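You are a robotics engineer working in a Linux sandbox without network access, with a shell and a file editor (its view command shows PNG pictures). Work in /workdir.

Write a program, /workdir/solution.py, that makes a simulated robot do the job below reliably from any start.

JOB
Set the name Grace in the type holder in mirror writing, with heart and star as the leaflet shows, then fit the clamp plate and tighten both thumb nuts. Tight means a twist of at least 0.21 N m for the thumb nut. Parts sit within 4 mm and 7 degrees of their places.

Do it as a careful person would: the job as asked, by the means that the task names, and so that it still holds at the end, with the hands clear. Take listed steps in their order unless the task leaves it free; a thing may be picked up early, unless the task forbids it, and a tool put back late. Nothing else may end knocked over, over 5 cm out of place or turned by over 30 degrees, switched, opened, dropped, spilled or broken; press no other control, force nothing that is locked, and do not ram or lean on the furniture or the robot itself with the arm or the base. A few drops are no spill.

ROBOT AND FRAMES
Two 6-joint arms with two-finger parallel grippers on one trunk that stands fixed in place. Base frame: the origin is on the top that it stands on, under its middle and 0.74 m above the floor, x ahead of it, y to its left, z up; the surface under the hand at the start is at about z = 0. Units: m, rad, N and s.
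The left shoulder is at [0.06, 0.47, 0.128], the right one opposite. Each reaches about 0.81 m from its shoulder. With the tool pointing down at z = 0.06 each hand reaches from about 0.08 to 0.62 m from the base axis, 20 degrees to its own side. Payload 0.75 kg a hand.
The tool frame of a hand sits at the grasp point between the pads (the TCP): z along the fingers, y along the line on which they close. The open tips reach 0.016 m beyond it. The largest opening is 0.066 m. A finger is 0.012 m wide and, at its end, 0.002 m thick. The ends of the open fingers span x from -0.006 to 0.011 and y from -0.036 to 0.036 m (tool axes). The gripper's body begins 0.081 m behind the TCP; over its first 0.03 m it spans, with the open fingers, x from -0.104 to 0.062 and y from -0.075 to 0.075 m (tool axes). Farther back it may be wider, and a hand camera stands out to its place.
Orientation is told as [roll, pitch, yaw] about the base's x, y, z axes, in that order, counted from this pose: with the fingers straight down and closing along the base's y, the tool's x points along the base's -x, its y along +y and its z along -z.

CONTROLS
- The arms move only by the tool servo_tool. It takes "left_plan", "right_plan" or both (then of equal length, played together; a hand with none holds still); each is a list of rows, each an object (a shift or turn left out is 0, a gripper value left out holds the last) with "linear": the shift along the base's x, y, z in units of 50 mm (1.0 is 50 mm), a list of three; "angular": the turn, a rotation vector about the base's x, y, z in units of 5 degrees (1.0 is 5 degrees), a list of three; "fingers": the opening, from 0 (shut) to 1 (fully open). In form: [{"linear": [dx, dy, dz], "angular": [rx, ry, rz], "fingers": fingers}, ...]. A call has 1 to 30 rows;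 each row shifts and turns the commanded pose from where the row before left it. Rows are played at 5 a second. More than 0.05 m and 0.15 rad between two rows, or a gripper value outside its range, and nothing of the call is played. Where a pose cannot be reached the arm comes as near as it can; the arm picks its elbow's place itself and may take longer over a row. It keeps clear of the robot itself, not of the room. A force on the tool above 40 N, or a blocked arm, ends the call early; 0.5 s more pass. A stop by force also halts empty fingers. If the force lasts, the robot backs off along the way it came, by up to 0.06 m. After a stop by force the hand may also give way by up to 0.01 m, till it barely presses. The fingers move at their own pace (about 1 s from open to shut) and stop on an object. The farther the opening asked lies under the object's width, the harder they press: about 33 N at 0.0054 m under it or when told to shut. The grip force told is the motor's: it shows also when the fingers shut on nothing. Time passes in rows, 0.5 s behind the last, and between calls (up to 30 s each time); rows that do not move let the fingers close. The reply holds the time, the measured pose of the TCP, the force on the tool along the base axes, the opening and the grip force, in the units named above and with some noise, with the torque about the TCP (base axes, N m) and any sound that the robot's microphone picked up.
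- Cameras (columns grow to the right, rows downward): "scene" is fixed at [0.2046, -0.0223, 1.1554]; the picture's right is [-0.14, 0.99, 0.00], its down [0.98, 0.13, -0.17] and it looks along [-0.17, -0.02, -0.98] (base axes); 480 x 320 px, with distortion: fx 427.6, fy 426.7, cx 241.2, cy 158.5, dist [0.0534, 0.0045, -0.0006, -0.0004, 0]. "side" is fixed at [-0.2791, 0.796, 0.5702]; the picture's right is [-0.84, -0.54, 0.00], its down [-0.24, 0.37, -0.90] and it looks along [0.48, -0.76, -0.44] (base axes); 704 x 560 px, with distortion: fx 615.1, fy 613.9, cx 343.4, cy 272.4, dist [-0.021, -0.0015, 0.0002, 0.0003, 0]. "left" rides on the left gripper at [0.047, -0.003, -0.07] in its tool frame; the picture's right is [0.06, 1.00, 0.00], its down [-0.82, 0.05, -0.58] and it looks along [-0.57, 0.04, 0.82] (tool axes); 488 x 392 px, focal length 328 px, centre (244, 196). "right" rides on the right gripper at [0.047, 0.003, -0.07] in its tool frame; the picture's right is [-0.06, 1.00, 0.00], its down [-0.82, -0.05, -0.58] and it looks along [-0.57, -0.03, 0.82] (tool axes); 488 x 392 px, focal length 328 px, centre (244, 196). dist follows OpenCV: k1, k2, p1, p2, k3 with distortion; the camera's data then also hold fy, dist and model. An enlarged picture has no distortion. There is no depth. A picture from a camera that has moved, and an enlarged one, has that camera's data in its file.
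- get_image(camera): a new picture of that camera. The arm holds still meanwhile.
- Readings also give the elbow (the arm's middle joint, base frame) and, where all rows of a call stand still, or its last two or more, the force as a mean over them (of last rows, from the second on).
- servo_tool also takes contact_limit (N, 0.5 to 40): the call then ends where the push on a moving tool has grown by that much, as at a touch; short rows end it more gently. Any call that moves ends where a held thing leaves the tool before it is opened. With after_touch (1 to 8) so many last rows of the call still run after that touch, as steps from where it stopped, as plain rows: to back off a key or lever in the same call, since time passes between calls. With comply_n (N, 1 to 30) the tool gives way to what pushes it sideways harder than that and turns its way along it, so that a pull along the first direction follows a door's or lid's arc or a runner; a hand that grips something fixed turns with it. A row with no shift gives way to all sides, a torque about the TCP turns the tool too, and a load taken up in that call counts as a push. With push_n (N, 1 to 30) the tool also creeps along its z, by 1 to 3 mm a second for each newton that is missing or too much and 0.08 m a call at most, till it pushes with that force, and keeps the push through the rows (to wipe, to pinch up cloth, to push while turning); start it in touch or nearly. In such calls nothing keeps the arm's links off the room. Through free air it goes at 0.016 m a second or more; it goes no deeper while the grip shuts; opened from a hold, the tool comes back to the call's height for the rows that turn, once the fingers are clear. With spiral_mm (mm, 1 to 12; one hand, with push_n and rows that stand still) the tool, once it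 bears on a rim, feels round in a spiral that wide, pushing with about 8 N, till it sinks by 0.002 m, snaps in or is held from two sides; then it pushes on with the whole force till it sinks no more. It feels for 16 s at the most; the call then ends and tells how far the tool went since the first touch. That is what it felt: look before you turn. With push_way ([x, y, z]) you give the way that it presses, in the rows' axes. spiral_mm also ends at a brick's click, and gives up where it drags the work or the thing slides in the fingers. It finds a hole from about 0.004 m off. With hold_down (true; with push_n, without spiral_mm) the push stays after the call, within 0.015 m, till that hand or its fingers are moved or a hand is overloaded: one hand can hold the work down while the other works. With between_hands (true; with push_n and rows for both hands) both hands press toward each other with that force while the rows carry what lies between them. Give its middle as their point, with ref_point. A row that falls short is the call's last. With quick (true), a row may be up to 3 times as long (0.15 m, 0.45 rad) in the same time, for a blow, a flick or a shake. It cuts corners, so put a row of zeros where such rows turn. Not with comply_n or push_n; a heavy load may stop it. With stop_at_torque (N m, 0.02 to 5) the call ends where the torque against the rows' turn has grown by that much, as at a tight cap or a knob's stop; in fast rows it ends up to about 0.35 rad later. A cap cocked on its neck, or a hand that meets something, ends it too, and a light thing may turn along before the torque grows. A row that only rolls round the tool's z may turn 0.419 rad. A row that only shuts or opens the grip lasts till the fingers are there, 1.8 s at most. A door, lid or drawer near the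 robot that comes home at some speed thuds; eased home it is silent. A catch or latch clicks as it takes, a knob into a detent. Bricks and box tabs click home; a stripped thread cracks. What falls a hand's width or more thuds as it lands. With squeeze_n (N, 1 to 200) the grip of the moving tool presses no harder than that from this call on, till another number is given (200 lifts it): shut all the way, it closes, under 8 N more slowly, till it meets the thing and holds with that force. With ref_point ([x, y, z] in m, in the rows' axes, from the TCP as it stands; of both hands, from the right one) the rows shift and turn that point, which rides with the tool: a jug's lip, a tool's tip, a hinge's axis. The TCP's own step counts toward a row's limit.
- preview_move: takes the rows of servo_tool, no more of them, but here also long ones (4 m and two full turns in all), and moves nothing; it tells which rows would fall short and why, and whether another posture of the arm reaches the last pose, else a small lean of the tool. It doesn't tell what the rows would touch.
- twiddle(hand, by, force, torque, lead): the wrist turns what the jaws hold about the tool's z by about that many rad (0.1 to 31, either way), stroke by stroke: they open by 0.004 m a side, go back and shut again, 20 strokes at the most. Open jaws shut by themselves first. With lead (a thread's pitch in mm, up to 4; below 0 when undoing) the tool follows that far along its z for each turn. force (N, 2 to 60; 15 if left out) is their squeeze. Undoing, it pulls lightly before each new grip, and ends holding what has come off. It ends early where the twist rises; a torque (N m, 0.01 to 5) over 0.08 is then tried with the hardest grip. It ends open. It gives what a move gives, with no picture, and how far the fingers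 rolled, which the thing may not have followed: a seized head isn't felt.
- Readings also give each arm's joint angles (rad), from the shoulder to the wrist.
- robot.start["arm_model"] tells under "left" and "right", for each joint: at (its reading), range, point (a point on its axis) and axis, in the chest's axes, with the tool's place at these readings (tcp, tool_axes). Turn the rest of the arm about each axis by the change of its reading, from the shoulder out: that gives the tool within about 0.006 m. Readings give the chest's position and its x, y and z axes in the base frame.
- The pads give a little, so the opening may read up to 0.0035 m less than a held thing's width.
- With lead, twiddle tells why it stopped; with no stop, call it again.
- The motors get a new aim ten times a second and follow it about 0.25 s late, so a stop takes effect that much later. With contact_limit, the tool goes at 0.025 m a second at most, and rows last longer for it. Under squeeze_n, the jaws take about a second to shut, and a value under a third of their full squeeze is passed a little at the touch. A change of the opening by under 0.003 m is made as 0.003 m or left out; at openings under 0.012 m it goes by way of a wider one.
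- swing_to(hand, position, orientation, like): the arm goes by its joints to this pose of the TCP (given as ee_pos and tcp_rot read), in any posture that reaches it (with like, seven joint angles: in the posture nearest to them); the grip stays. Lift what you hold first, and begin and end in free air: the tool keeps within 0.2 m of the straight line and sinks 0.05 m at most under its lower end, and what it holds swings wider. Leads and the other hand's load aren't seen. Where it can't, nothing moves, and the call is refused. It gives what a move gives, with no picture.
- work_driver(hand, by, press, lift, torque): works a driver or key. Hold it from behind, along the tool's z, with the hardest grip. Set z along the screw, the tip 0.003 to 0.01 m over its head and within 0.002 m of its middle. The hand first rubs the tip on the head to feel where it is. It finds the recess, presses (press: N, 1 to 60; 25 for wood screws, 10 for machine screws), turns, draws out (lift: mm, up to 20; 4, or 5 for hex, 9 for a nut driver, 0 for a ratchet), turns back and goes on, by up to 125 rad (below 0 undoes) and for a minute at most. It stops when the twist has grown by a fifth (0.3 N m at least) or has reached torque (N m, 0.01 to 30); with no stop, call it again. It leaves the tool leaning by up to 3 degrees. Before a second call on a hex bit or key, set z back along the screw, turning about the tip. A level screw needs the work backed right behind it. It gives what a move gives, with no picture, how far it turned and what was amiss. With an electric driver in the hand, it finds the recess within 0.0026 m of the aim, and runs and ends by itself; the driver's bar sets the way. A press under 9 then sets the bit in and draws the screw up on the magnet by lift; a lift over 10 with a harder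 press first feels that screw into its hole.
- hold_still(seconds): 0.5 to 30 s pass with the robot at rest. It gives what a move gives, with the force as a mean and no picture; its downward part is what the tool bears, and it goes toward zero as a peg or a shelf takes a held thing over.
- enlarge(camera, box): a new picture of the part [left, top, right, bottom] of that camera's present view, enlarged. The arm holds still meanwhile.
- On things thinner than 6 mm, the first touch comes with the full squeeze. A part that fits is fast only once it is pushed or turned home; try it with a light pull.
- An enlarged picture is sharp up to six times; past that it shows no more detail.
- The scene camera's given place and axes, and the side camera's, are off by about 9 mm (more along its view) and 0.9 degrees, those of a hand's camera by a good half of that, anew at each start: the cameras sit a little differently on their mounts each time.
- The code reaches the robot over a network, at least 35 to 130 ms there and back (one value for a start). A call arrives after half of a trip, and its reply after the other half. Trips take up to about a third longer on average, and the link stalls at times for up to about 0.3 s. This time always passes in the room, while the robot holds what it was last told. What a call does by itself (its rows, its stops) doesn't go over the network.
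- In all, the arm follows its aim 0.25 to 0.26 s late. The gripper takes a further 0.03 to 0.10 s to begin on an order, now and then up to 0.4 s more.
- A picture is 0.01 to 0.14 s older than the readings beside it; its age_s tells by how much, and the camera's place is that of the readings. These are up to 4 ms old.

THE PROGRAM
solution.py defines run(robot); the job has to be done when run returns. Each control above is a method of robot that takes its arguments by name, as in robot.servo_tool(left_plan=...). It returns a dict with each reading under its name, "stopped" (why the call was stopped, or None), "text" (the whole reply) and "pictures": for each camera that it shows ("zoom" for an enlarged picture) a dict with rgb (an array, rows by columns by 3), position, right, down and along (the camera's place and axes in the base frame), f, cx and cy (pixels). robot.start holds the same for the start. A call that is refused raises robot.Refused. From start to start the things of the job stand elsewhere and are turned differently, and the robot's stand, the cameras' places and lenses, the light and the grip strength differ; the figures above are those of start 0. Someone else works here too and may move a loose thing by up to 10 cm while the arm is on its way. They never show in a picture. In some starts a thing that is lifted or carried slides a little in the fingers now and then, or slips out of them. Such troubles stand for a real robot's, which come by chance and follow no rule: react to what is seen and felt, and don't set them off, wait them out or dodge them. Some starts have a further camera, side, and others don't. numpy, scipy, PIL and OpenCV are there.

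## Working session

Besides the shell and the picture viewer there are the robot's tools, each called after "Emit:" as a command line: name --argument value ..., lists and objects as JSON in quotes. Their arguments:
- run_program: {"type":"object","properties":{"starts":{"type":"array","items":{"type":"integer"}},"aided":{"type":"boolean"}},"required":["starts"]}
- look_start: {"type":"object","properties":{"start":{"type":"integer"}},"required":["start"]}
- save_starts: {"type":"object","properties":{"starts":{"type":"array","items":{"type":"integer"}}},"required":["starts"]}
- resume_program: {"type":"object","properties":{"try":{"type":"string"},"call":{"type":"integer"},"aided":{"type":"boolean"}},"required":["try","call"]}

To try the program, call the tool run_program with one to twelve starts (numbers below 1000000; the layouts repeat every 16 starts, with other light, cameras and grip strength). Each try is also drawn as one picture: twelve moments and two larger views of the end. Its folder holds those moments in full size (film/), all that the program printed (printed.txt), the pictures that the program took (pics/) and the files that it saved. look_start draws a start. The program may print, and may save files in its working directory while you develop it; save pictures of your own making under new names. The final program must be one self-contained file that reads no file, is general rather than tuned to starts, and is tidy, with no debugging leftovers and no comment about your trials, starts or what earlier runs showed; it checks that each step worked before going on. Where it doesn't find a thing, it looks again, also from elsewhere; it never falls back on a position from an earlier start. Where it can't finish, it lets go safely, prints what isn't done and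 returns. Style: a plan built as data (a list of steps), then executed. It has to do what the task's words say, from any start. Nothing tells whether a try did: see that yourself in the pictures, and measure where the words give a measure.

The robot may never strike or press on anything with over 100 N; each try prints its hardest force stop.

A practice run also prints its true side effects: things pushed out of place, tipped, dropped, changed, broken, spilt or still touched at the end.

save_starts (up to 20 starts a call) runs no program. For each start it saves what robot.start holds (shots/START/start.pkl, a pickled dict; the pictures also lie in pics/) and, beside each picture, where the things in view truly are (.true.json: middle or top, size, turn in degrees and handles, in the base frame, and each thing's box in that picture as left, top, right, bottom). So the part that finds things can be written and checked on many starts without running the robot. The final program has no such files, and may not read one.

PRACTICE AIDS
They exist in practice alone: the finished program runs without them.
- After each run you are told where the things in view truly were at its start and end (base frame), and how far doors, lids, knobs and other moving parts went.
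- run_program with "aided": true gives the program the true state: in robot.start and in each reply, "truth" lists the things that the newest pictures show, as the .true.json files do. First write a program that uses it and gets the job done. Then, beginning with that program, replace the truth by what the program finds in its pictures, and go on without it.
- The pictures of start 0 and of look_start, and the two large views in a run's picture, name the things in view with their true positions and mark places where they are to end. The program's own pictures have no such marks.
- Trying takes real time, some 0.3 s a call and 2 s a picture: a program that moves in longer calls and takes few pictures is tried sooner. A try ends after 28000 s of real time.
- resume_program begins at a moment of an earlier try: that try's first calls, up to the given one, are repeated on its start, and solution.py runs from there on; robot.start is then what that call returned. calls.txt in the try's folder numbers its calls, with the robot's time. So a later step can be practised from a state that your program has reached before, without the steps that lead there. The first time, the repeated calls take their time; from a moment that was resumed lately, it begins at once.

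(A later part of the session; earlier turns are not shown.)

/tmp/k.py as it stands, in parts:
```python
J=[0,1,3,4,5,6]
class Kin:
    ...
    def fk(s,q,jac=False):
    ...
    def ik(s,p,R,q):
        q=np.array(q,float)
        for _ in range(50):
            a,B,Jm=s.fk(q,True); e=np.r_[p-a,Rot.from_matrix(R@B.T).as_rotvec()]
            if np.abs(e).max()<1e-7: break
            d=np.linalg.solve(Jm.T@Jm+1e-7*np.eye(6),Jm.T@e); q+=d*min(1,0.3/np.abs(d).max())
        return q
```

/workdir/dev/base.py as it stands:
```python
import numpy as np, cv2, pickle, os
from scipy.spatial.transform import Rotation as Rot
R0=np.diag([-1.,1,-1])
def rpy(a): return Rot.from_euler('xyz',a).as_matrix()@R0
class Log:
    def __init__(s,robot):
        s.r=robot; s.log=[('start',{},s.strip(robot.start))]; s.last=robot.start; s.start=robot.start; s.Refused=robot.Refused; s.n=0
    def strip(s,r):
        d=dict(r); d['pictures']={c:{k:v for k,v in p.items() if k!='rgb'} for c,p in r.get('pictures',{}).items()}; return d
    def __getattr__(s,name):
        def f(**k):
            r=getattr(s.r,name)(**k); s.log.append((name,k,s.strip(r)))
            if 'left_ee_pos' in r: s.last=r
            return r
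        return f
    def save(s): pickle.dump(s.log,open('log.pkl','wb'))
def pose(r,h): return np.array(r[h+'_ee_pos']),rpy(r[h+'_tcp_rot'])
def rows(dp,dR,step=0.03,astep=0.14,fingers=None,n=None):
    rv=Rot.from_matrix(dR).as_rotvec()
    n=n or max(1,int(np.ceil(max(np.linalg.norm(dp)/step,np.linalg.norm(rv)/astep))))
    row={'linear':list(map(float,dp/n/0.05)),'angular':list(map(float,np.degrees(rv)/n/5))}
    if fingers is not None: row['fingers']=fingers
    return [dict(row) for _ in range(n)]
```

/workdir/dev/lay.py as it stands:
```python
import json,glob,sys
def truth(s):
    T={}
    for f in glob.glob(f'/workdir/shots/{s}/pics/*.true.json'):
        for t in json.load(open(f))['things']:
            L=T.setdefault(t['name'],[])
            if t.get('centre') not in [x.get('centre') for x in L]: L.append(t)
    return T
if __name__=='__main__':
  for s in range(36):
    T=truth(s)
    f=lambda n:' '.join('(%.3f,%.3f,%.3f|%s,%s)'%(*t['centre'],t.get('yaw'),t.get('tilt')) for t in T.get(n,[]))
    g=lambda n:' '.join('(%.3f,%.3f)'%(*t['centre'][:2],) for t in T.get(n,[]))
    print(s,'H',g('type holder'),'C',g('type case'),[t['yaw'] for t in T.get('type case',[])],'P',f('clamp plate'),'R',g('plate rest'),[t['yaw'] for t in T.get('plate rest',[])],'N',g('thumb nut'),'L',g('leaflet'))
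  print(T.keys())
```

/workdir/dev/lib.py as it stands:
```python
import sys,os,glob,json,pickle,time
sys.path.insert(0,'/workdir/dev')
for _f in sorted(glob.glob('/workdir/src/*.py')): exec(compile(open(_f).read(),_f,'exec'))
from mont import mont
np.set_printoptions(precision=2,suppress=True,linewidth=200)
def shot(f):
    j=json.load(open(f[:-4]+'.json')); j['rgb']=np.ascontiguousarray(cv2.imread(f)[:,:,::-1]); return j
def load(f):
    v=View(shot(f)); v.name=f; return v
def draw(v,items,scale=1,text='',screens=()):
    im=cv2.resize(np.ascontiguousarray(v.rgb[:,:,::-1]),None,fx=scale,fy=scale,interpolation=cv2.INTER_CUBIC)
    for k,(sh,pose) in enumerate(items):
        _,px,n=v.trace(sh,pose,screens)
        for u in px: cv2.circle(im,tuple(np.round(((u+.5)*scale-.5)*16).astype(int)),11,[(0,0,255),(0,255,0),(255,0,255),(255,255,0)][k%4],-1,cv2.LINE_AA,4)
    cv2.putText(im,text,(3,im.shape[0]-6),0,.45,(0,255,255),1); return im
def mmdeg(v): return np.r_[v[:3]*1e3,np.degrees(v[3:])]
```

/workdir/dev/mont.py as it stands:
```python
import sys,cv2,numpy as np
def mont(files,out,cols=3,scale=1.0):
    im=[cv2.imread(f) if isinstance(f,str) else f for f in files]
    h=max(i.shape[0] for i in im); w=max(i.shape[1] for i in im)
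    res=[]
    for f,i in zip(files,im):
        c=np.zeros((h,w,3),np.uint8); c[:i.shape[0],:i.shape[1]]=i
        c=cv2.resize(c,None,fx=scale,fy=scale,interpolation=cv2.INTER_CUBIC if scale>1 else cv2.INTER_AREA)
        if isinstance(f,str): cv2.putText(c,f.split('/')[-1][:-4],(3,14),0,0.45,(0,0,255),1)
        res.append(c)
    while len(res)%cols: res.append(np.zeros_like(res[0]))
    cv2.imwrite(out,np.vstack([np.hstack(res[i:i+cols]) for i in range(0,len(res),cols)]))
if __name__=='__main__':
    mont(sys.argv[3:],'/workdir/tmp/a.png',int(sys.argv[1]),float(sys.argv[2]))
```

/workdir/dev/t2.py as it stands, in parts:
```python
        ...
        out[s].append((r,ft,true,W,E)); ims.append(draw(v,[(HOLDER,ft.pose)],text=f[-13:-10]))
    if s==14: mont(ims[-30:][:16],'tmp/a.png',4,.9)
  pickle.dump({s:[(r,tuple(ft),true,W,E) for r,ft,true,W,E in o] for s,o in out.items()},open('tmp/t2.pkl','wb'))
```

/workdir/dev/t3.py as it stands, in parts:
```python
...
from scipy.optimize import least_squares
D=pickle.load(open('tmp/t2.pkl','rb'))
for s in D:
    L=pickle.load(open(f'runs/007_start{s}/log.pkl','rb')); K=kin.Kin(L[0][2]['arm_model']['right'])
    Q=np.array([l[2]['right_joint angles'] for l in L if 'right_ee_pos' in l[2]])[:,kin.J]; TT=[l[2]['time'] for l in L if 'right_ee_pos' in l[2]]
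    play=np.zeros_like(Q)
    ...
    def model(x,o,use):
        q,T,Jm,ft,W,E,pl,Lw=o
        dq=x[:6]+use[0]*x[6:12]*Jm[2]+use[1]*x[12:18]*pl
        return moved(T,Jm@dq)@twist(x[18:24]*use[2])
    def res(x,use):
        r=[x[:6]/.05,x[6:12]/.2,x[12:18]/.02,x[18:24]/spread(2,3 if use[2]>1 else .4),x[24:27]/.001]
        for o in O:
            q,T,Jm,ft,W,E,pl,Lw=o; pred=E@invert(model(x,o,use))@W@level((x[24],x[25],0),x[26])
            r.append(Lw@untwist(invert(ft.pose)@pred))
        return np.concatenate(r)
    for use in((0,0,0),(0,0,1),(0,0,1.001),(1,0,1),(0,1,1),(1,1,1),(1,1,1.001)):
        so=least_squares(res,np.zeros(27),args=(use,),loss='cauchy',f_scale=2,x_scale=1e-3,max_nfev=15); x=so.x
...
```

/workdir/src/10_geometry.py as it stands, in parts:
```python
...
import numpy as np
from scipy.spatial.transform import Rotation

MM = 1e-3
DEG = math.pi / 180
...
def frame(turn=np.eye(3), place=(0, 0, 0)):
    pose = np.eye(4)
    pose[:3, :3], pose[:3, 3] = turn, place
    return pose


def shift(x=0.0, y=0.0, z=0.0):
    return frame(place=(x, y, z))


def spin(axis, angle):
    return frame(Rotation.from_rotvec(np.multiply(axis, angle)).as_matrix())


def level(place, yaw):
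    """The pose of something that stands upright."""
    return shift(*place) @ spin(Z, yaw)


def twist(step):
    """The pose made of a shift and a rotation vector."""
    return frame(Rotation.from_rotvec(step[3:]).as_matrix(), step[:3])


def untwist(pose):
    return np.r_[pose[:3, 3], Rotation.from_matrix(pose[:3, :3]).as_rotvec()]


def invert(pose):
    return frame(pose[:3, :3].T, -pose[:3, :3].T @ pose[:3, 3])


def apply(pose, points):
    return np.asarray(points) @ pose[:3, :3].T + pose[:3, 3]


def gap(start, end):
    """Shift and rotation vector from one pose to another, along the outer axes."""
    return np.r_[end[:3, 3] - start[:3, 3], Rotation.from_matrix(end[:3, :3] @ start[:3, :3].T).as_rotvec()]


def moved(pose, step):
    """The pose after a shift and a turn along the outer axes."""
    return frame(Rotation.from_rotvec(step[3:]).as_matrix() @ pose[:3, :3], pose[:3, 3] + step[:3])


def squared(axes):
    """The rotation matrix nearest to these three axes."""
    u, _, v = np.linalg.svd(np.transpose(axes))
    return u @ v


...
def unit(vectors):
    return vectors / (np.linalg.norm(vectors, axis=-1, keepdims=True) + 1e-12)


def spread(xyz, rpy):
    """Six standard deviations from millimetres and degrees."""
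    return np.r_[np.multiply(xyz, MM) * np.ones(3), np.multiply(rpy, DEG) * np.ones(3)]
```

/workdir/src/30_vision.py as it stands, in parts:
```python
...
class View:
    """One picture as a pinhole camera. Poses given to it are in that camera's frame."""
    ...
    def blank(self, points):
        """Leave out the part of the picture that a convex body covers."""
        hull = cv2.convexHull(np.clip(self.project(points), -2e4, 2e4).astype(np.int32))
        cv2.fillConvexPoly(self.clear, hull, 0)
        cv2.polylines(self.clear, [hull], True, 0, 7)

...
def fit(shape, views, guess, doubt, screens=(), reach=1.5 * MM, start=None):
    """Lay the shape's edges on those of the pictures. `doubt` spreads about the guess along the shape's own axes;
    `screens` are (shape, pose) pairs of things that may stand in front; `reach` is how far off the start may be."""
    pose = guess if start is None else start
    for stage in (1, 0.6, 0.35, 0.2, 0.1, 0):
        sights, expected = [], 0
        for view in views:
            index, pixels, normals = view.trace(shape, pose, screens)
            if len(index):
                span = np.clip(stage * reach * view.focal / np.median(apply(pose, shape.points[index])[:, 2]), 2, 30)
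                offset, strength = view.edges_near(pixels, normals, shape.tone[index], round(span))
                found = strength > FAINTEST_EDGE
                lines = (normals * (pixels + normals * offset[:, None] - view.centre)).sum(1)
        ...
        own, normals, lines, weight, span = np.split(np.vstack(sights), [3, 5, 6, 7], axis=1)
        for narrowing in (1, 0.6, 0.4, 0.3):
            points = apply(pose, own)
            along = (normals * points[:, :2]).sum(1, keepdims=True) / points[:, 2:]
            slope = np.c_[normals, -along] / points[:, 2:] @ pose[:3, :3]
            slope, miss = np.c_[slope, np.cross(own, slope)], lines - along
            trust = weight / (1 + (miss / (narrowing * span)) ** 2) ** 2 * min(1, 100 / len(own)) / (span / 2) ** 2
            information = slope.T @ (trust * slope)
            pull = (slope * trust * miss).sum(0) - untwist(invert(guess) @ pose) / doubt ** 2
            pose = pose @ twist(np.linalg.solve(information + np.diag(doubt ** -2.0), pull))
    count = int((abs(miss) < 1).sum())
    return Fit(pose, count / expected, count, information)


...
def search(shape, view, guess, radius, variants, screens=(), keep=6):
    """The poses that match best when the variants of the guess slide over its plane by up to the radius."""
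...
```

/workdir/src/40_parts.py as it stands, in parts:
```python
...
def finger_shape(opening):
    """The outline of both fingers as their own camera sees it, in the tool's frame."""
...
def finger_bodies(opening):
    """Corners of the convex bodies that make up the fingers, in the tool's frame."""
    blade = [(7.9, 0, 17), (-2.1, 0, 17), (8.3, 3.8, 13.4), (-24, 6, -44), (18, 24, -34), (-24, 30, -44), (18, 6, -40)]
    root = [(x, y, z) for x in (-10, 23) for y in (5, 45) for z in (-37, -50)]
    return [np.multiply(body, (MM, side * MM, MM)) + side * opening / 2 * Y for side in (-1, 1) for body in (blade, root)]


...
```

```bash
cd /workdir && python3 - <<'EOF'
s=open('dev/t3.py').read()
a=s.index("    for use in(")
s=s[:a]+'''    def solve(use):
        x=np.zeros(27)
        for it in range(6):
            r=res(x,use); J=np.array([(res(x+1e-6*e,use)-r)/1e-6 for e in np.eye(27)]).T
            n=np.linalg.norm(r[27:].reshape(-1,6),axis=1); w=np.r_[np.ones(27),np.repeat(1/(1+(n/(3 if it>1 else 20))**2),6)]
            x=x-np.linalg.solve(J.T@(w[:,None]*J),J.T@(w*r))
        return x,np.log(1+(n/3)**2).sum(),np.median(n[20:])
    for use in((0,0,0),(0,0,1),(0,0,1.001),(1,0,1),(0,1,1),(1,1,1),(1,1,1.001)):
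        x,c,m=solve(use)
        e=np.array([mmdeg(untwist(invert(o[5]@invert(model(x,o,use))@o[4]@level((x[24],x[25],0),x[26]))@o[3].pose)) for o in O])
        print(s,use,round(c,1),round(m,2),len(O),'med|e|',np.median(abs(e[20:]),0),'\\n  off',np.degrees(x[:6]),'sag',x[6:12],'play',np.degrees(x[12:18]),'tool',mmdeg(x[18:24]),x[24:27]*1e3)
    print(e[::2])
'''
open('dev/t3.py','w').write(s)
EOF
time OMP_NUM_THREADS=1 python3 dev/t3.py
```

```text
14 (0, 0, 0) 64.3 7.43 51 med|e| [1.22 0.64 0.9  0.69 0.46 0.09] 
  off [ 1.09 -0.36  0.2  -2.36  0.13  2.37] sag [0. 0. 0. 0. 0. 0.] play [0. 0. 0. 0. 0. 0.] tool [0. 0. 0. 0. 0. 0.] [-0.67 -3.97 -1.26]
14 (0, 0, 1) 34.3 2.71 51 med|e| [0.35 0.37 1.43 0.84 0.35 0.09] 
  off [ 1.46  0.32 -0.02 -3.03 -0.24  2.91] sag [0. 0. 0. 0. 0. 0.] play [0. 0. 0. 0. 0. 0.] tool [ 2.27 -0.43 -3.99 -0.15 -0.09  0.09] [-0.05 -1.96 -0.55]
14 (0, 0, 1.001) 34.2 2.74 51 med|e| [0.36 0.37 1.41 0.85 0.34 0.08] 
  off [ 1.45  0.35 -0.07 -3.03 -0.17  0.53] sag [0. 0. 0. 0. 0. 0.] play [0. 0. 0. 0. 0. 0.] tool [ 2.29 -0.35 -3.94 -0.15 -0.1   2.47] [-0.04 -1.91 -0.54]
14 (1, 0, 1) 31.1 2.9 51 med|e| [0.24 0.26 1.57 0.83 0.35 0.09] 
  off [ 1.35  1.13 -0.1  -2.87 -0.29  2.75] sag [ 0.    0.02  0.01  0.09 -0.02  0.  ] play [0. 0. 0. 0. 0. 0.] tool [ 2.2  -0.48 -5.09 -0.19 -0.07  0.09] [-1.04 -1.41 -0.67]
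14 (0, 1, 1) 33.3 2.7 51 med|e| [0.37 0.35 1.39 0.81 0.35 0.1 ] 
  off [ 1.45  0.36 -0.05 -2.97 -0.23  2.89] sag [0. 0. 0. 0. 0. 0.] play [-0.01  0.    0.02  0.03  0.01 -0.01] tool [ 2.28 -0.48 -4.13 -0.16 -0.09  0.09] [-0.29 -2.04 -0.63]
14 (1, 1, 1) 30.4 2.84 51 med|e| [0.2  0.28 1.58 0.88 0.32 0.09] 
  off [ 1.36  1.11  0.02 -2.85 -0.3   2.75] sag [ 0.    0.02  0.02  0.1  -0.03  0.  ] play [ 0.01 -0.    0.02 -0.02  0.03  0.01] tool [ 2.17 -0.58 -5.07 -0.23 -0.06  0.08] [-1.21 -1.39 -0.71]
14 (1, 1, 1.001) 30.3 2.81 51 med|e| [0.2  0.28 1.57 0.89 0.32 0.09] 
  off [ 1.36  1.2  -0.01 -2.85 -0.24  0.58] sag [ 0.    0.02  0.02  0.1  -0.03  0.  ] play [ 0.01 -0.    0.02 -0.02  0.03  0.01] tool [ 2.19 -0.52 -5.07 -0.24 -0.06  2.25] [-1.24 -1.38 -0.71]
[[-0.26 -0.28 -0.3   0.81 -0.11  0.02]
 [-0.23  0.03  0.01  0.17 -0.16 -0.06]
 [ 0.16  0.17  0.35 -0.06 -0.23 -0.11]
 [-0.34  0.09  0.1   0.32 -0.19 -0.11]
 [-0.44  0.32 -0.31  0.17 -0.08 -0.03]
 [-0.57 -0.1  -0.42  0.39 -0.07  0.03]
 [-0.59 -0.02 -0.16  0.87 -0.16  0.01]
 [-0.4   0.01 -0.06  0.58 -0.16 -0.01]
 [-0.49  0.   -0.24 -0.02 -0.01  0.02]
 [-0.26 -0.13 -0.09  0.93 -0.16 -0.  ]
 [-0.24 -0.13  0.26  1.11 -0.27 -0.02]
 [-0.19 -0.08 -0.01  0.26 -0.14 -0.08]
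 [-0.3  -0.1  -0.14  0.69 -0.4  -0.12]
 [ 0.12  0.32  0.82  1.34  0.28 -0.02]
 [ 0.44 -1.2   2.35 -0.89  0.23  0.09]
 [ 0.72  0.2   0.14  1.04  0.15  0.08]
 [ 1.7  -0.53 -0.67  0.49  0.15  0.09]
 [-0.34 -0.26  1.13  0.05 -0.32 -0.07]
 [ 0.16 -0.07  0.38  0.28  0.34 -0.12]
 [-0.19  0.49  1.66  0.91  0.57 -0.18]
 [ 0.03  0.38  1.83  0.89  0.59 -0.14]
 [-0.12  0.23  0.25  0.04  0.24 -0.07]
 [ 0.2   0.3  -1.74  0.11 -0.79 -0.14]
 [-0.12 -0.16  2.16  1.94  2.12  0.28]
 [ 1.03 -0.3  -1.57  3.83 -0.28 -0.05]
 [-0.09 -0.41 -1.92 -1.97 -0.73  0.3 ]]
3 (0, 0, 0) 59.5 6.3 55 med|e| [1.03 0.35 0.68 1.25 0.85 0.05] 
  off [-1.18 -0.44  0.44  4.34 -0.51 -2.68] sag [0. 0. 0. 0. 0. 0.] play [0. 0. 0. 0. 0. 0.] tool [0. 0. 0. 0. 0. 0.] [-4.25 -3.   -1.64]
3 (0, 0, 1) 33.2 3.2 55 med|e| [0.34 0.22 0.45 1.31 0.39 0.07] 
  off [-1.01  0.1   0.34  3.78 -0.7  -2.28] sag [0. 0. 0. 0. 0. 0.] play [0. 0. 0. 0. 0. 0.] tool [ 2.37 -0.47 -3.84 -0.32 -0.35 -0.08] [-2.54 -1.14 -0.81]
3 (0, 0, 1.001) 33.1 3.26 55 med|e| [0.34 0.22 0.45 1.35 0.38 0.07] 
  off [-1.01  0.12  0.31  3.77 -0.63 -0.35] sag [0. 0. 0. 0. 0. 0.] play [0. 0. 0. 0. 0. 0.] tool [ 2.36 -0.57 -3.77 -0.34 -0.35 -2.01] [-2.51 -1.12 -0.79]
3 (1, 0, 1) 32.7 3.05 55 med|e| [0.43 0.19 0.52 1.31 0.38 0.07] 
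  off [-1.03 -0.05  0.75  3.77 -0.77 -2.32] sag [ 0.   -0.01  0.02  0.02 -0.02  0.  ] play [0. 0. 0. 0. 0. 0.] tool [ 2.28 -0.44 -4.   -0.31 -0.31 -0.07] [-2.44 -1.01 -0.74]
3 (0, 1, 1) 32.4 2.84 55 med|e| [0.38 0.17 0.49 1.31 0.39 0.07] 
  off [-1.    0.11  0.34  3.78 -0.71 -2.28] sag [0. 0. 0. 0. 0. 0.] play [-0.01 -0.    0.01 -0.01  0.03  0.  ] tool [ 2.3  -0.55 -3.88 -0.36 -0.33 -0.08] [-2.7  -1.13 -0.83]
3 (1, 1, 1) 31.3 2.63 55 med|e| [0.34 0.15 0.64 1.29 0.4  0.07] 
  off [-1.02  0.11  0.79  3.79 -0.79 -2.32] sag [ 0.   -0.    0.03  0.05 -0.03  0.  ] play [ 0.   -0.01  0.02 -0.03  0.04  0.02] tool [ 2.23 -0.55 -4.13 -0.36 -0.3  -0.07] [-2.8  -0.92 -0.78]
3 (1, 1, 1.001) 31.3 2.63 55 med|e| [0.33 0.15 0.65 1.32 0.39 0.07] 
  off [-1.02  0.19  0.76  3.79 -0.72 -0.62] sag [ 0.    0.    0.03  0.05 -0.03  0.  ] play [ 0.   -0.01  0.02 -0.03  0.04  0.02] tool [ 2.23 -0.64 -4.12 -0.38 -0.3  -1.77] [-2.81 -0.91 -0.78]
[[-0.63 -0.09 -0.38  0.78 -0.12 -0.01]
 [-0.57 -0.2   0.14  0.74 -0.39 -0.12]
 [-0.24 -0.08  0.18  0.62 -0.43 -0.14]
 [ 0.1  -0.11  0.65  0.13 -0.54 -0.21]
 [-0.17  0.07 -0.08  0.32 -0.31 -0.09]
 [-0.63 -0.1   0.11  1.49 -0.46 -0.06]
 [-0.61 -0.21  0.03  1.31 -0.32 -0.06]
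 [-0.57 -0.08  0.01  0.92 -0.27  0.  ]
 [-0.75 -0.05 -0.08  0.4  -0.09  0.09]
 [-0.18 -0.15  0.03  0.39 -0.21  0.04]
 [-0.27  0.08 -0.09  1.62 -0.27 -0.07]
 [-0.48  0.05  0.17  1.23 -0.43 -0.05]
 [-0.33 -0.19  0.07  0.39 -0.4  -0.15]
 [-1.04 -0.09 -0.21  2.74 -0.39 -0.07]
 [-0.01  0.37  0.86  1.15  0.18  0.04]
 [-0.8  -0.7  -0.33  2.33 -0.34 -0.11]
 [ 0.21 -0.    0.65  1.27 -0.07 -0.01]
 [ 1.01 -0.96  0.74 -0.67  0.86  0.26]
 [ 0.59 -0.04  0.    0.54  0.77  0.08]
 [-0.07  0.23  0.75  0.85  0.34  0.01]
 [-0.12  0.19  1.31  1.21  0.3   0.02]
 [-0.19  0.38  0.99  0.98  0.31  0.01]
 [ 0.19  0.14  0.83  0.23  0.6  -0.07]
 [-0.4   0.06 -2.12  0.99 -0.62 -0.08]
 [ 0.16 -0.08 -2.82  5.64  0.13 -0.  ]
 [-0.2   0.11  0.01  2.73  1.32  0.15]
 [ 0.47 -0.23  0.52  3.35  1.5   0.29]
 [-0.43  1.42  5.75  5.93 -0.31  0.15]]
real	0m9.904s
user	0m9.821s
sys	0m0.064s
```

```bash
cd /workdir && cat > dev/t4.py <<'EOF'
from lib import *
import base,kin
D=pickle.load(open('tmp/t2.pkl','rb'))
for s in D:
    L=pickle.load(open(f'runs/007_start{s}/log.pkl','rb')); K=kin.Kin(L[0][2]['arm_model']['right']); O=[]
    for r,ft,true,W,E in D[s]:
        ft=Fit(*ft)
        if ft.share<.8 or ft.count<150: continue
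        q=np.array(r['right_joint angles'])[kin.J]; p,R,Jm=K.fk(q,True); T=frame(*base.pose(r,'right')[::-1])
        O.append((q,T,Jm,ft,W,E,np.linalg.cholesky(np.linalg.inv(np.linalg.inv(ft.information+np.eye(6))+np.diag(spread(.2,.05)**2))).T))
    O=O[:22:4]+O[22:]
    def err(x,o,use):
        q,T,Jm,ft,W,E,Lw=o; M=moved(T,Jm@x[:6]*use[0]+x[17:23]*use[3])@twist(x[6:12]*use[1])
        pred=E@invert(M)@shift(z=x[16])@W@level((x[12],x[13],0),x[14]); m=ft.pose.copy(); m[:3,3]*=1+x[15]*use[2]
        return untwist(invert(m)@pred)
    def res(x,use): return np.concatenate([x[:6]/.05,x[6:12]/spread(3,.4),x[12:15]/.001,[x[15]/.05,x[16]/.0005],x[17:23]/spread(5,4)]+[o[6]@err(x,o,use) for o in O])
    for use in((1,1,0,0),(1,0,1,0),(1,1,1,0),(0,1,0,1),(0,1,1,1),(1,1,1,1)):
        x=np.zeros(23)
        for it in range(6):
            r=res(x,use); J=np.array([(res(x+1e-6*e,use)-r)/1e-6 for e in np.eye(23)]).T
            n=np.linalg.norm(r[23:].reshape(-1,6),axis=1); w=np.r_[np.ones(23),np.repeat(1/(1+(n/(3 if it>1 else 20))**2),6)]
            x=x-np.linalg.solve(J.T@(w[:,None]*J),J.T@(w*r))
        e=np.array([mmdeg(err(x,o,use)) for o in O])
        print(s,use,round(np.log(1+(n/3)**2).sum(),1),len(O),'med|e|',np.median(abs(e),0),'\n  off',np.degrees(x[:6]),'tool',mmdeg(x[6:12]),'scale',round(x[15]*100,2),'world',mmdeg(x[17:23]))
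EOF
time OMP_NUM_THREADS=1 python3 dev/t4.py
```

```text
14 (1, 1, 0, 0) 28.5 35 med|e| [0.51 0.34 1.11 0.92 0.5  0.12] 
  off [ 1.4   0.48 -0.08 -3.09 -0.23  2.91] tool [ 1.94 -0.18 -4.23 -0.02  0.01  0.09] scale 0.0 world [0. 0. 0. 0. 0. 0.]
14 (1, 0, 1, 0) 43.8 35 med|e| [0.72 0.25 1.28 0.43 0.53 0.14] 
  off [ 0.99  0.64 -0.13 -2.56  0.11  2.41] tool [0. 0. 0. 0. 0. 0.] scale -1.92 world [0. 0. 0. 0. 0. 0.]
14 (1, 1, 1, 0) 28.6 35 med|e| [0.49 0.33 1.1  0.94 0.51 0.12] 
  off [ 1.39  0.49 -0.13 -3.11 -0.21  2.91] tool [ 1.98 -0.16 -4.27 -0.02  0.01  0.09] scale 0.11 world [0. 0. 0. 0. 0. 0.]
14 (0, 1, 0, 1) 52.7 35 med|e| [0.63 0.36 0.6  1.15 0.4  0.17] 
  off [0. 0. 0. 0. 0. 0.] tool [ 1.17 -0.2  -2.08  0.01 -0.29  1.81] scale 0.0 world [ 2.17 -0.51 -0.49 -2.19 -2.29  1.31]
14 (0, 1, 1, 1) 48.2 35 med|e| [0.74 0.47 0.86 1.27 0.42 0.18] 
  off [0. 0. 0. 0. 0. 0.] tool [ 0.98 -0.57 -2.1  -0.04 -0.27  2.35] scale -1.43 world [ 1.97 -0.13 -2.73 -2.17 -2.36  1.84]
14 (1, 1, 1, 1) 27.2 35 med|e| [0.47 0.34 1.11 0.8  0.5  0.11] 
  off [ 1.71  0.46  0.61 -3.23 -0.58  2.17] tool [ 1.79 -0.13 -3.83  0.04 -0.03  0.07] scale -0.43 world [ 4.34  1.21  3.32  0.3  -0.   -1.08]
3 (1, 1, 0, 0) 27.6 39 med|e| [0.5  0.2  0.32 1.08 0.59 0.09] 
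  off [-1.07  0.28  0.2   3.74 -0.61 -2.3 ] tool [ 1.92 -0.24 -3.77 -0.22 -0.2  -0.07] scale 0.0 world [0. 0. 0. 0. 0. 0.]
3 (1, 0, 1, 0) 41.6 39 med|e| [0.78 0.28 0.65 0.71 0.69 0.15] 
  off [-1.36  0.47 -0.07  4.13 -0.34 -2.71] tool [0. 0. 0. 0. 0. 0.] scale -1.24 world [0. 0. 0. 0. 0. 0.]
3 (1, 1, 1, 0) 27.5 39 med|e| [0.46 0.2  0.37 1.13 0.58 0.09] 
  off [-1.08  0.27  0.14  3.7  -0.58 -2.31] tool [ 2.02 -0.23 -3.79 -0.22 -0.2  -0.06] scale 0.22 world [0. 0. 0. 0. 0. 0.]
3 (0, 1, 0, 1) 64.8 39 med|e| [1.08 0.36 0.46 0.85 0.35 0.14] 
  off [0. 0. 0. 0. 0. 0.] tool [ 3.32 -0.56 -6.92 -0.62 -0.29 -1.43] scale 0.0 world [-2.87  2.08 -4.95  1.98  3.17 -1.44]
3 (0, 1, 1, 1) 54.1 39 med|e| [0.5  0.34 0.7  0.91 0.38 0.14] 
  off [0. 0. 0. 0. 0. 0.] tool [ 3.82 -0.05 -6.06 -0.45 -0.27 -2.05] scale 2.39 world [-2.53  1.42 -0.45  1.94  3.28 -2.1 ]
3 (1, 1, 1, 1) 26.7 39 med|e| [0.48 0.19 0.4  1.11 0.6  0.09] 
  off [-1.08  0.5   0.23  3.6  -0.91 -2.6 ] tool [ 1.9  -0.24 -2.65 -0.21 -0.14 -0.05] scale 0.36 world [-0.34 -2.82  3.72  0.06  0.07 -0.28]
real	0m5.504s
user	0m5.434s
sys	0m0.039s
```

```bash
cd /workdir
cat > dev/a5.py <<'EOF'
from lib import *
import base,kin
L=pickle.load(open('runs/009_start14/log.pkl','rb')); K=kin.Kin(L[0][2]['arm_model']['right'])
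p,R=base.pose(L[0][2],'right'); q=np.array(L[0][2]['right_joint angles'])[kin.J]; C=[];M=[]
for n,k,r in L[1:]:
    for row in k['right_plan']:
        p=p+np.array(row['linear'])*.05; R=Rotation.from_rotvec(np.radians(row['angular'])*5).as_matrix()@R
    q=np.array(r['right_joint angles'])[kin.J]; C.append(K.ik(p,R,q)); M.append(K.ik(*base.pose(r,'right'),q))
C=np.array(C)*1e3;M=np.array(M)*1e3
im=np.full((6*160,1400,3),255,np.uint8)
for j in range(6):
    o=M[2:,j].mean(); sc=140/max(np.ptp(np.r_[C[2:,j],M[2:,j]]),1); mid=(np.r_[C[2:,j],M[2:,j]].max()+np.r_[C[2:,j],M[2:,j]].min())/2
    for A,c in((C,(255,0,0)),(M,(0,0,255))): cv2.polylines(im,[np.c_[np.arange(len(A)-2)*6,j*160+80-(A[2:,j]-mid)*sc].astype(np.int32)],False,c,1)
    cv2.putText(im,'j%d range %.1f mrad'%(j+1,140/sc),(5,j*160+15),0,.5,(0,0,0),1)
cv2.imwrite('tmp/a.png',im)
EOF
python3 dev/a5.py
```

```text
(no output)
```

View /workdir/tmp/a.png

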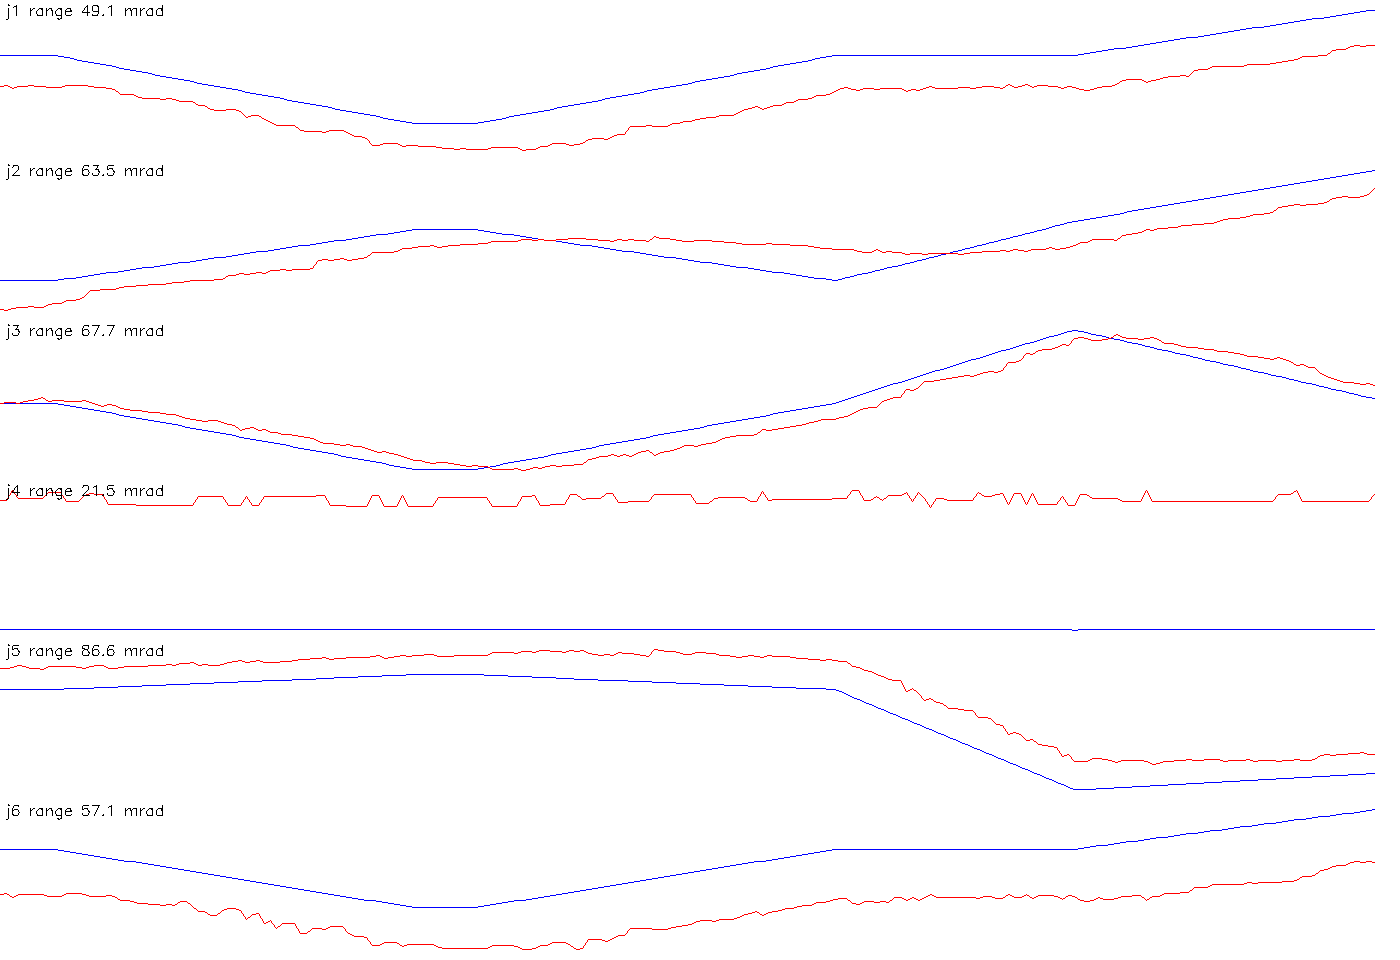

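```bash
cd /workdir && python3 - <<'EOF'
s=open('src/10_geometry.py').read()
s=s.replace("from scipy.spatial.transform import Rotation","from scipy.linalg import block_diag\nfrom scipy.spatial.transform import Rotation")
s=s.replace('''def spread(xyz, rpy):
    """Six standard deviations from millimetres and degrees."""
    return np.r_[np.multiply(xyz, MM) * np.ones(3), np.multiply(rpy, DEG) * np.ones(3)]
''','''def spread(xyz, rpy):
    """The covariance of a pose, from standard deviations in millimetres and degrees."""
    return np.diag(np.r_[np.multiply(xyz, MM) * np.ones(3), np.multiply(rpy, DEG) * np.ones(3)] ** 2)
''')
open('src/10_geometry.py','w').write(s)
s=open('src/30_vision.py').read()
s=s.replace('''    pose = guess if start is None else start
''','''    pose, firmness = guess if start is None else start, np.linalg.inv(doubt)
''')
s=s.replace("untwist(invert(guess) @ pose) / doubt ** 2","firmness @ untwist(invert(guess) @ pose)").replace("information + np.diag(doubt ** -2.0)","information + firmness")
open('src/30_vision.py','w').write(s)
EOF
cat > src/50_map.py <<'EOF'


# ------------------------------------------------------------------ the map

# A picture, who took it, where its carrier was read to be, how that reading errs, and the camera's pose on it.
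Sight = namedtuple("Sight", "view sensor reading lever mount")


class Map:
    """One Kalman filter over the poses of the things and the errors of the arms and cameras that see them."""

    def __init__(self):
        self.slots, self.poses, self.shapes = {}, {}, {}
        self.errors, self.covariance = np.zeros(0), np.zeros((0, 0))

    def enter(self, name, covariance):
        """Give an entry this uncertainty, untied from all the others."""
        if name not in self.slots:
            self.slots[name] = len(self.errors) + np.arange(len(covariance))
            self.errors = np.r_[self.errors, np.zeros(len(covariance))]
            self.covariance = block_diag(self.covariance, covariance)
        self.fade(name, 0, covariance)

    def fade(self, name, kept, covariance):
        slot = self.slots[name]
        self.errors[slot] *= kept
        self.covariance[slot] *= kept
        self.covariance[:, slot] *= kept
        self.covariance[np.ix_(slot, slot)] += (1 - kept ** 2) * covariance

    def put(self, name, pose, doubt):
        self.poses[name] = pose
        self.enter(name, doubt)

    def error_of(self, sensor, lever):
        """How far the truth lies from a reading. The lever holds a matrix for each entry that it depends on."""
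        return sum(matrix @ self.errors[self.slots[sensor, part]] for part, matrix in lever.items())

    def carrier(self, sight):
        return moved(sight.reading, self.error_of(sight.sensor, sight.lever))

    def camera(self, sight):
        return self.carrier(sight) @ sight.mount

    def expect(self, name, sight):
        """The thing's pose before the camera, its uncertainty, and how it depends on the entries."""
        pose, carrier = self.poses[name], self.carrier(sight)
        along = np.kron(np.eye(2), pose[:3, :3].T)
        along[:3, 3:] = pose[:3, :3].T @ np.cross(np.eye(3), carrier[:3, 3] - pose[:3, 3])
        slope = np.zeros((6, len(self.errors)))
        slope[:, self.slots[name]] = np.eye(6)
        for part, matrix in sight.lever.items():
            slope[:, self.slots[sight.sensor, part]] = -along @ matrix
        doubt = slope @ self.covariance @ slope.T + spread(0.1, 0.15)
        return invert(carrier @ sight.mount) @ pose, doubt, slope

    def learn(self, name, sight, found):
        """Take in a fit that was made with the expected pose and its uncertainty."""
        guess, doubt, slope = self.expect(name, sight)
        tie = self.covariance @ slope.T
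        self.errors += tie @ np.linalg.solve(doubt, untwist(invert(guess) @ found.pose))
        self.covariance -= tie @ np.linalg.solve(np.eye(6) + found.information @ doubt, found.information) @ tie.T
        self.covariance = (self.covariance + self.covariance.T) / 2
        for thing in self.poses:
            self.poses[thing] = self.poses[thing] @ twist(self.errors[self.slots[thing]])
            self.errors[self.slots[thing]] = 0
EOF
cat > src/60_arm.py <<'EOF'


# ------------------------------------------------------------------ the arms

DOWN = frame(np.diag([-1.0, 1.0, -1.0]))
JOINTS = [0, 1, 3, 4, 5, 6]
FRICTION_LAG = np.array([2.4, 15, 5.5, 4, 4.5, 2.4]) * 1e-3
LOCAL_ERROR = spread(1, 0.3)
FULL_OPENING = 66 * MM
FAST, SLOW = 28 * MM, 6 * MM


class Trouble(Exception):
    """A step did not work as meant."""


class Arm:
    """An arm with its gripper and camera. Poses given to it are true ones, as far as the map knows them."""

    def __init__(self, robot, world, side):
        self.robot, self.world, self.side = robot, world, side
        model, chest = robot.start["arm_model"][side], np.array(robot.start["chest position"])
        self.zero, self.limits = np.array(model["at"])[JOINTS], np.array(model["range"])[JOINTS]
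        self.pivots, self.axes = np.array(model["point"])[JOINTS] + chest, unit(np.array(model["axis"])[JOINTS])
        self.rest = frame(squared(model["tool_axes"]), model["tcp"] + chest)
        self.shoulder = self.pivots[1] * (1, 1, 0)
        self.note(robot.start)
        self.command, self.heading = self.reading, np.zeros(6)
        self.told_mount = invert(self.reading) @ View(robot.start["pictures"][side]).told
        self.mount = self.told_mount
        offsets, reach = np.diag((np.array([2, 1.5, 1.5, 3, 2.5, 2.5]) * DEG) ** 2), self.chain(self.zero)[1][:3]
        world.enter((side, "joints"), np.linalg.inv(np.linalg.inv(offsets) + reach.T @ reach / (5 * MM) ** 2))
        world.enter((side, "tool"), spread(3, 0.3))
        world.enter((side, "local"), LOCAL_ERROR)

    def chain(self, angles):
        """The tool's pose at these joint angles, and its Jacobian."""
        turns = Rotation.from_rotvec(self.axes * (angles - self.zero)[:, None]).as_matrix()
        pose, axes, pivots = np.eye(4), [], []
        for turn, axis, pivot in zip(turns, self.axes, self.pivots):
            axes.append(pose[:3, :3] @ axis)
            pivots.append(apply(pose, pivot))
            pose = pose @ frame(turn, pivot - turn @ pivot)
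        pose = pose @ self.rest
        return pose, np.c_[np.cross(axes, pose[:3, 3] - pivots), axes].T

    def lever(self, pose, jacobian):
        return {"joints": jacobian, "tool": np.kron(np.eye(2), pose[:3, :3]), "local": np.eye(6)}

    def solve(self, pose, angles, true=True):
        """The joint readings, near the given ones, at which the tool has this true (or read) pose."""
        for _ in range(30):
            reading, jacobian = self.chain(angles)
            miss = gap(moved(reading, true * self.world.error_of(self.side, self.lever(reading, jacobian))), pose)
            step = np.linalg.solve(jacobian.T @ jacobian + 1e-6 * np.eye(6), jacobian.T @ miss)
            angles = angles + step * 0.3 / max(0.3, abs(step).max())
            if abs(step).max() < 1e-4:
                break
        return angles

    def note(self, reply):
        turn = Rotation.from_euler("xyz", reply[self.side + "_tcp_rot"]).as_matrix()
        self.reading = frame(turn, reply[self.side + "_ee_pos"]) @ DOWN
        self.angles = self.solve(self.reading, np.array(reply[self.side + "_joint angles"])[JOINTS], true=False)
        self.opening, self.force = reply[self.side + "_gripper_width"], np.array(reply[self.side + "_ft_force"])

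    @property
    def pose(self):
        return moved(self.reading, self.world.error_of(self.side, self.lever(*self.chain(self.angles))))

    def polar(self, pose):
        """Radius, bearing and height about the shoulder's axis, and the tool's turn relative to that bearing."""
        x, y, z = pose[:3, 3] - self.shoulder
        bearing = math.atan2(y, x)
        return np.r_[math.hypot(x, y), bearing, z, untwist(spin(Z, -bearing) @ pose @ DOWN)[3:]]

    def from_polar(self, polar):
        return level(self.shoulder, polar[1]) @ twist(np.r_[polar[0], 0, polar[2:]]) @ DOWN

    def path(self, poses, pace):
        """The pose for each row of a move through these poses, sweeping round the shoulder."""
        path = [self.pose]
        for pose in poses:
            start, end = self.polar(path[-1]), self.polar(pose)
            turn = np.linalg.norm(end[3:] - start[3:] + Z * (end[1] - start[1]))
            count = max(1, math.ceil(np.linalg.norm(gap(path[-1], pose)[:3]) / pace), math.ceil(turn / 0.12))
            path += [self.from_polar(polar) for polar in np.linspace(start, end, count + 1)[1:]]
        return path[1:]

    def move(self, *poses, pace=FAST, opening=None, touching=False, **options):
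        """Go through the poses, leading each joint by its lag. Raises Trouble if the robot ends the move early."""
        before, aim, rows = self.reading, self.angles, []
        for pose in self.path(poses, pace):
            previous, aim = aim, self.solve(pose, aim)
            self.heading = np.where(abs(aim - previous) > 5e-4, np.sign(aim - previous), self.heading)
            step = gap(self.command, self.chain(aim + FRICTION_LAG * self.heading)[0])
            parts = math.ceil(max(np.linalg.norm(step[:3]) / 0.048, np.linalg.norm(step[3:]) / 0.148, 1))
            rows += [row_of(step / parts, opening)] * parts
            self.command = moved(self.command, step)
        stopped = self.play(rows, **options)
        if stopped or not touching:
            self.command = self.chain(self.angles + FRICTION_LAG * self.heading)[0]
        way = gap(before, self.reading)
        kept = math.exp(-np.linalg.norm(way[:3]) / 0.4 - np.linalg.norm(way[3:]) / 3)
        self.world.fade((self.side, "local"), kept, LOCAL_ERROR)
        if stopped:
            raise Trouble(f"the {self.side} arm was stopped: {stopped}")

    def play(self, rows, **options):
        for first in range(0, len(rows), 30):
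            reply = self.robot.servo_tool(**{self.side + "_plan": rows[first:first + 30]}, **options)
            self.note(reply)
            if reply["stopped"]:
                return reply["stopped"]
        return None

    def grip(self, opening, **options):
        self.play([row_of(np.zeros(6), opening)], **options)

    def look(self):
        view = View(self.robot.get_image(camera=self.side)["pictures"][self.side])
        self.reading = view.told @ invert(self.told_mount)
        self.angles = self.solve(self.reading, self.angles, true=False)
        for body in finger_bodies(self.opening):
            view.blank(apply(invert(self.mount), body))
        return Sight(view, self.side, self.reading, self.lever(*self.chain(self.angles)), self.mount)

    def calibrate(self):
        """Find how the camera sits on the hand from the outline of the fingers. Tells whether that worked."""
        view, fingers = View(self.robot.get_image(camera=self.side)["pictures"][self.side]), finger_shape(self.opening)
        told = invert(self.told_mount)
        found = max((fit(fingers, [view], told, spread(6, 0.35), reach=7 * MM, start=shift(x * MM, y * MM) @ told)
                     for x in (-6, 0, 6) for y in (-6, 0, 6)), key=lambda found: found.count)
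        self.mount = invert(found.pose)
        return found.share > 0.8


def row_of(step, opening=None):
    row = {"linear": (step[:3] / 0.05).tolist(), "angular": (step[3:] / (5 * DEG)).tolist()}
    return row if opening is None else {**row, "fingers": min(1.0, opening / FULL_OPENING)}
EOF
cat > dev/tail.py <<'EOF'


# ---- dev only
import pickle as _pickle, time as _time, traceback as _tb
np.set_printoptions(precision=2, suppress=True, linewidth=200)
def mmdeg(v): return np.r_[v[:3]*1e3, np.degrees(v[3:])]
class _Log:
    def __init__(s, robot):
        s.r=robot; s.log=[('start',{},s.strip(robot.start))]; s.start=robot.start; s.Refused=robot.Refused; s.notes=[]; s.last=robot.start
    def strip(s, r):
        d=dict(r); d['pictures']={c:{k:v for k,v in p.items() if k!='rgb'} for c,p in r.get('pictures',{}).items()}; return d
    def __getattr__(s, name):
        def f(**k):
            try: r=getattr(s.r,name)(**k)
            except s.Refused as e:
                s.log.append((name,k,{'refused':str(e)})); raise
            s.log.append((name,k,s.strip(r)))
            if 'time' in r: s.last=r
            return r
        return f
    def save(s): _pickle.dump((s.log,s.notes),open('log.pkl','wb'))
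_run=run
def run(robot):
    global LOG
    LOG=_Log(robot)
    try: _run(LOG)
    except Exception: print(_tb.format_exc())
    finally:
        LOG.save(); print('calls',len(LOG.log),'time',LOG.last['time'],'cpu',round(_time.process_time(),1))
EOF
cat > dev/e6.py <<'EOF'

def run(robot):
    world=Map(); rng=np.random.default_rng(0)
    arm=Arm(robot,world,'right'); rec=robot.notes
    def go(pose,pace,tag):
        a0,h0=arm.angles,arm.heading; arm.move(pose,pace=pace); rec.append((tag,a0,h0,arm.solve(pose,a0),arm.heading,arm.angles,gap(pose,arm.pose)))
    for c in ((.3,-.2,.09),(.2,-.02,.1),(.17,-.15,.1),(.3,-.13,.09)):
        home=level(c,90*DEG)@DOWN
        go(home,FAST,'far'); go(home,FAST,'fix'); go(home,FAST,'fix2')
        for i in range(10):
            p=moved(home,rng.normal(size=6)*[.003,.003,.003,.01,.01,.01])
            go(p,SLOW,'near'); go(p,SLOW,'fix'); 
            if i%3==0:
                go(shift(z=.03)@p,FAST,'up'); go(shift(z=.008)@p,FAST,'down');go(shift(z=.004)@p,SLOW,'down2'); go(p,SLOW,'down3')
    for t in ('far','near','fix','fix2','up','down','down2','down3'):
        print(t,np.sqrt(np.mean([mmdeg(r[6])**2 for r in rec if r[0]==t],0)))
EOF
cat > build.sh <<'EOF'
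#!/bin/sh
# ./build.sh            final program;  ./build.sh dev [extra files]   with logging
cd /workdir
if [ "$1" = dev ]; then shift; cat src/*.py "$@" dev/tail.py > solution.py; else cat src/*.py > solution.py; fi
python3 -m py_compile solution.py && wc -l solution.py
EOF
chmod +x build.sh; ./build.sh dev dev/e6.py
```

```text
685 solution.py
```

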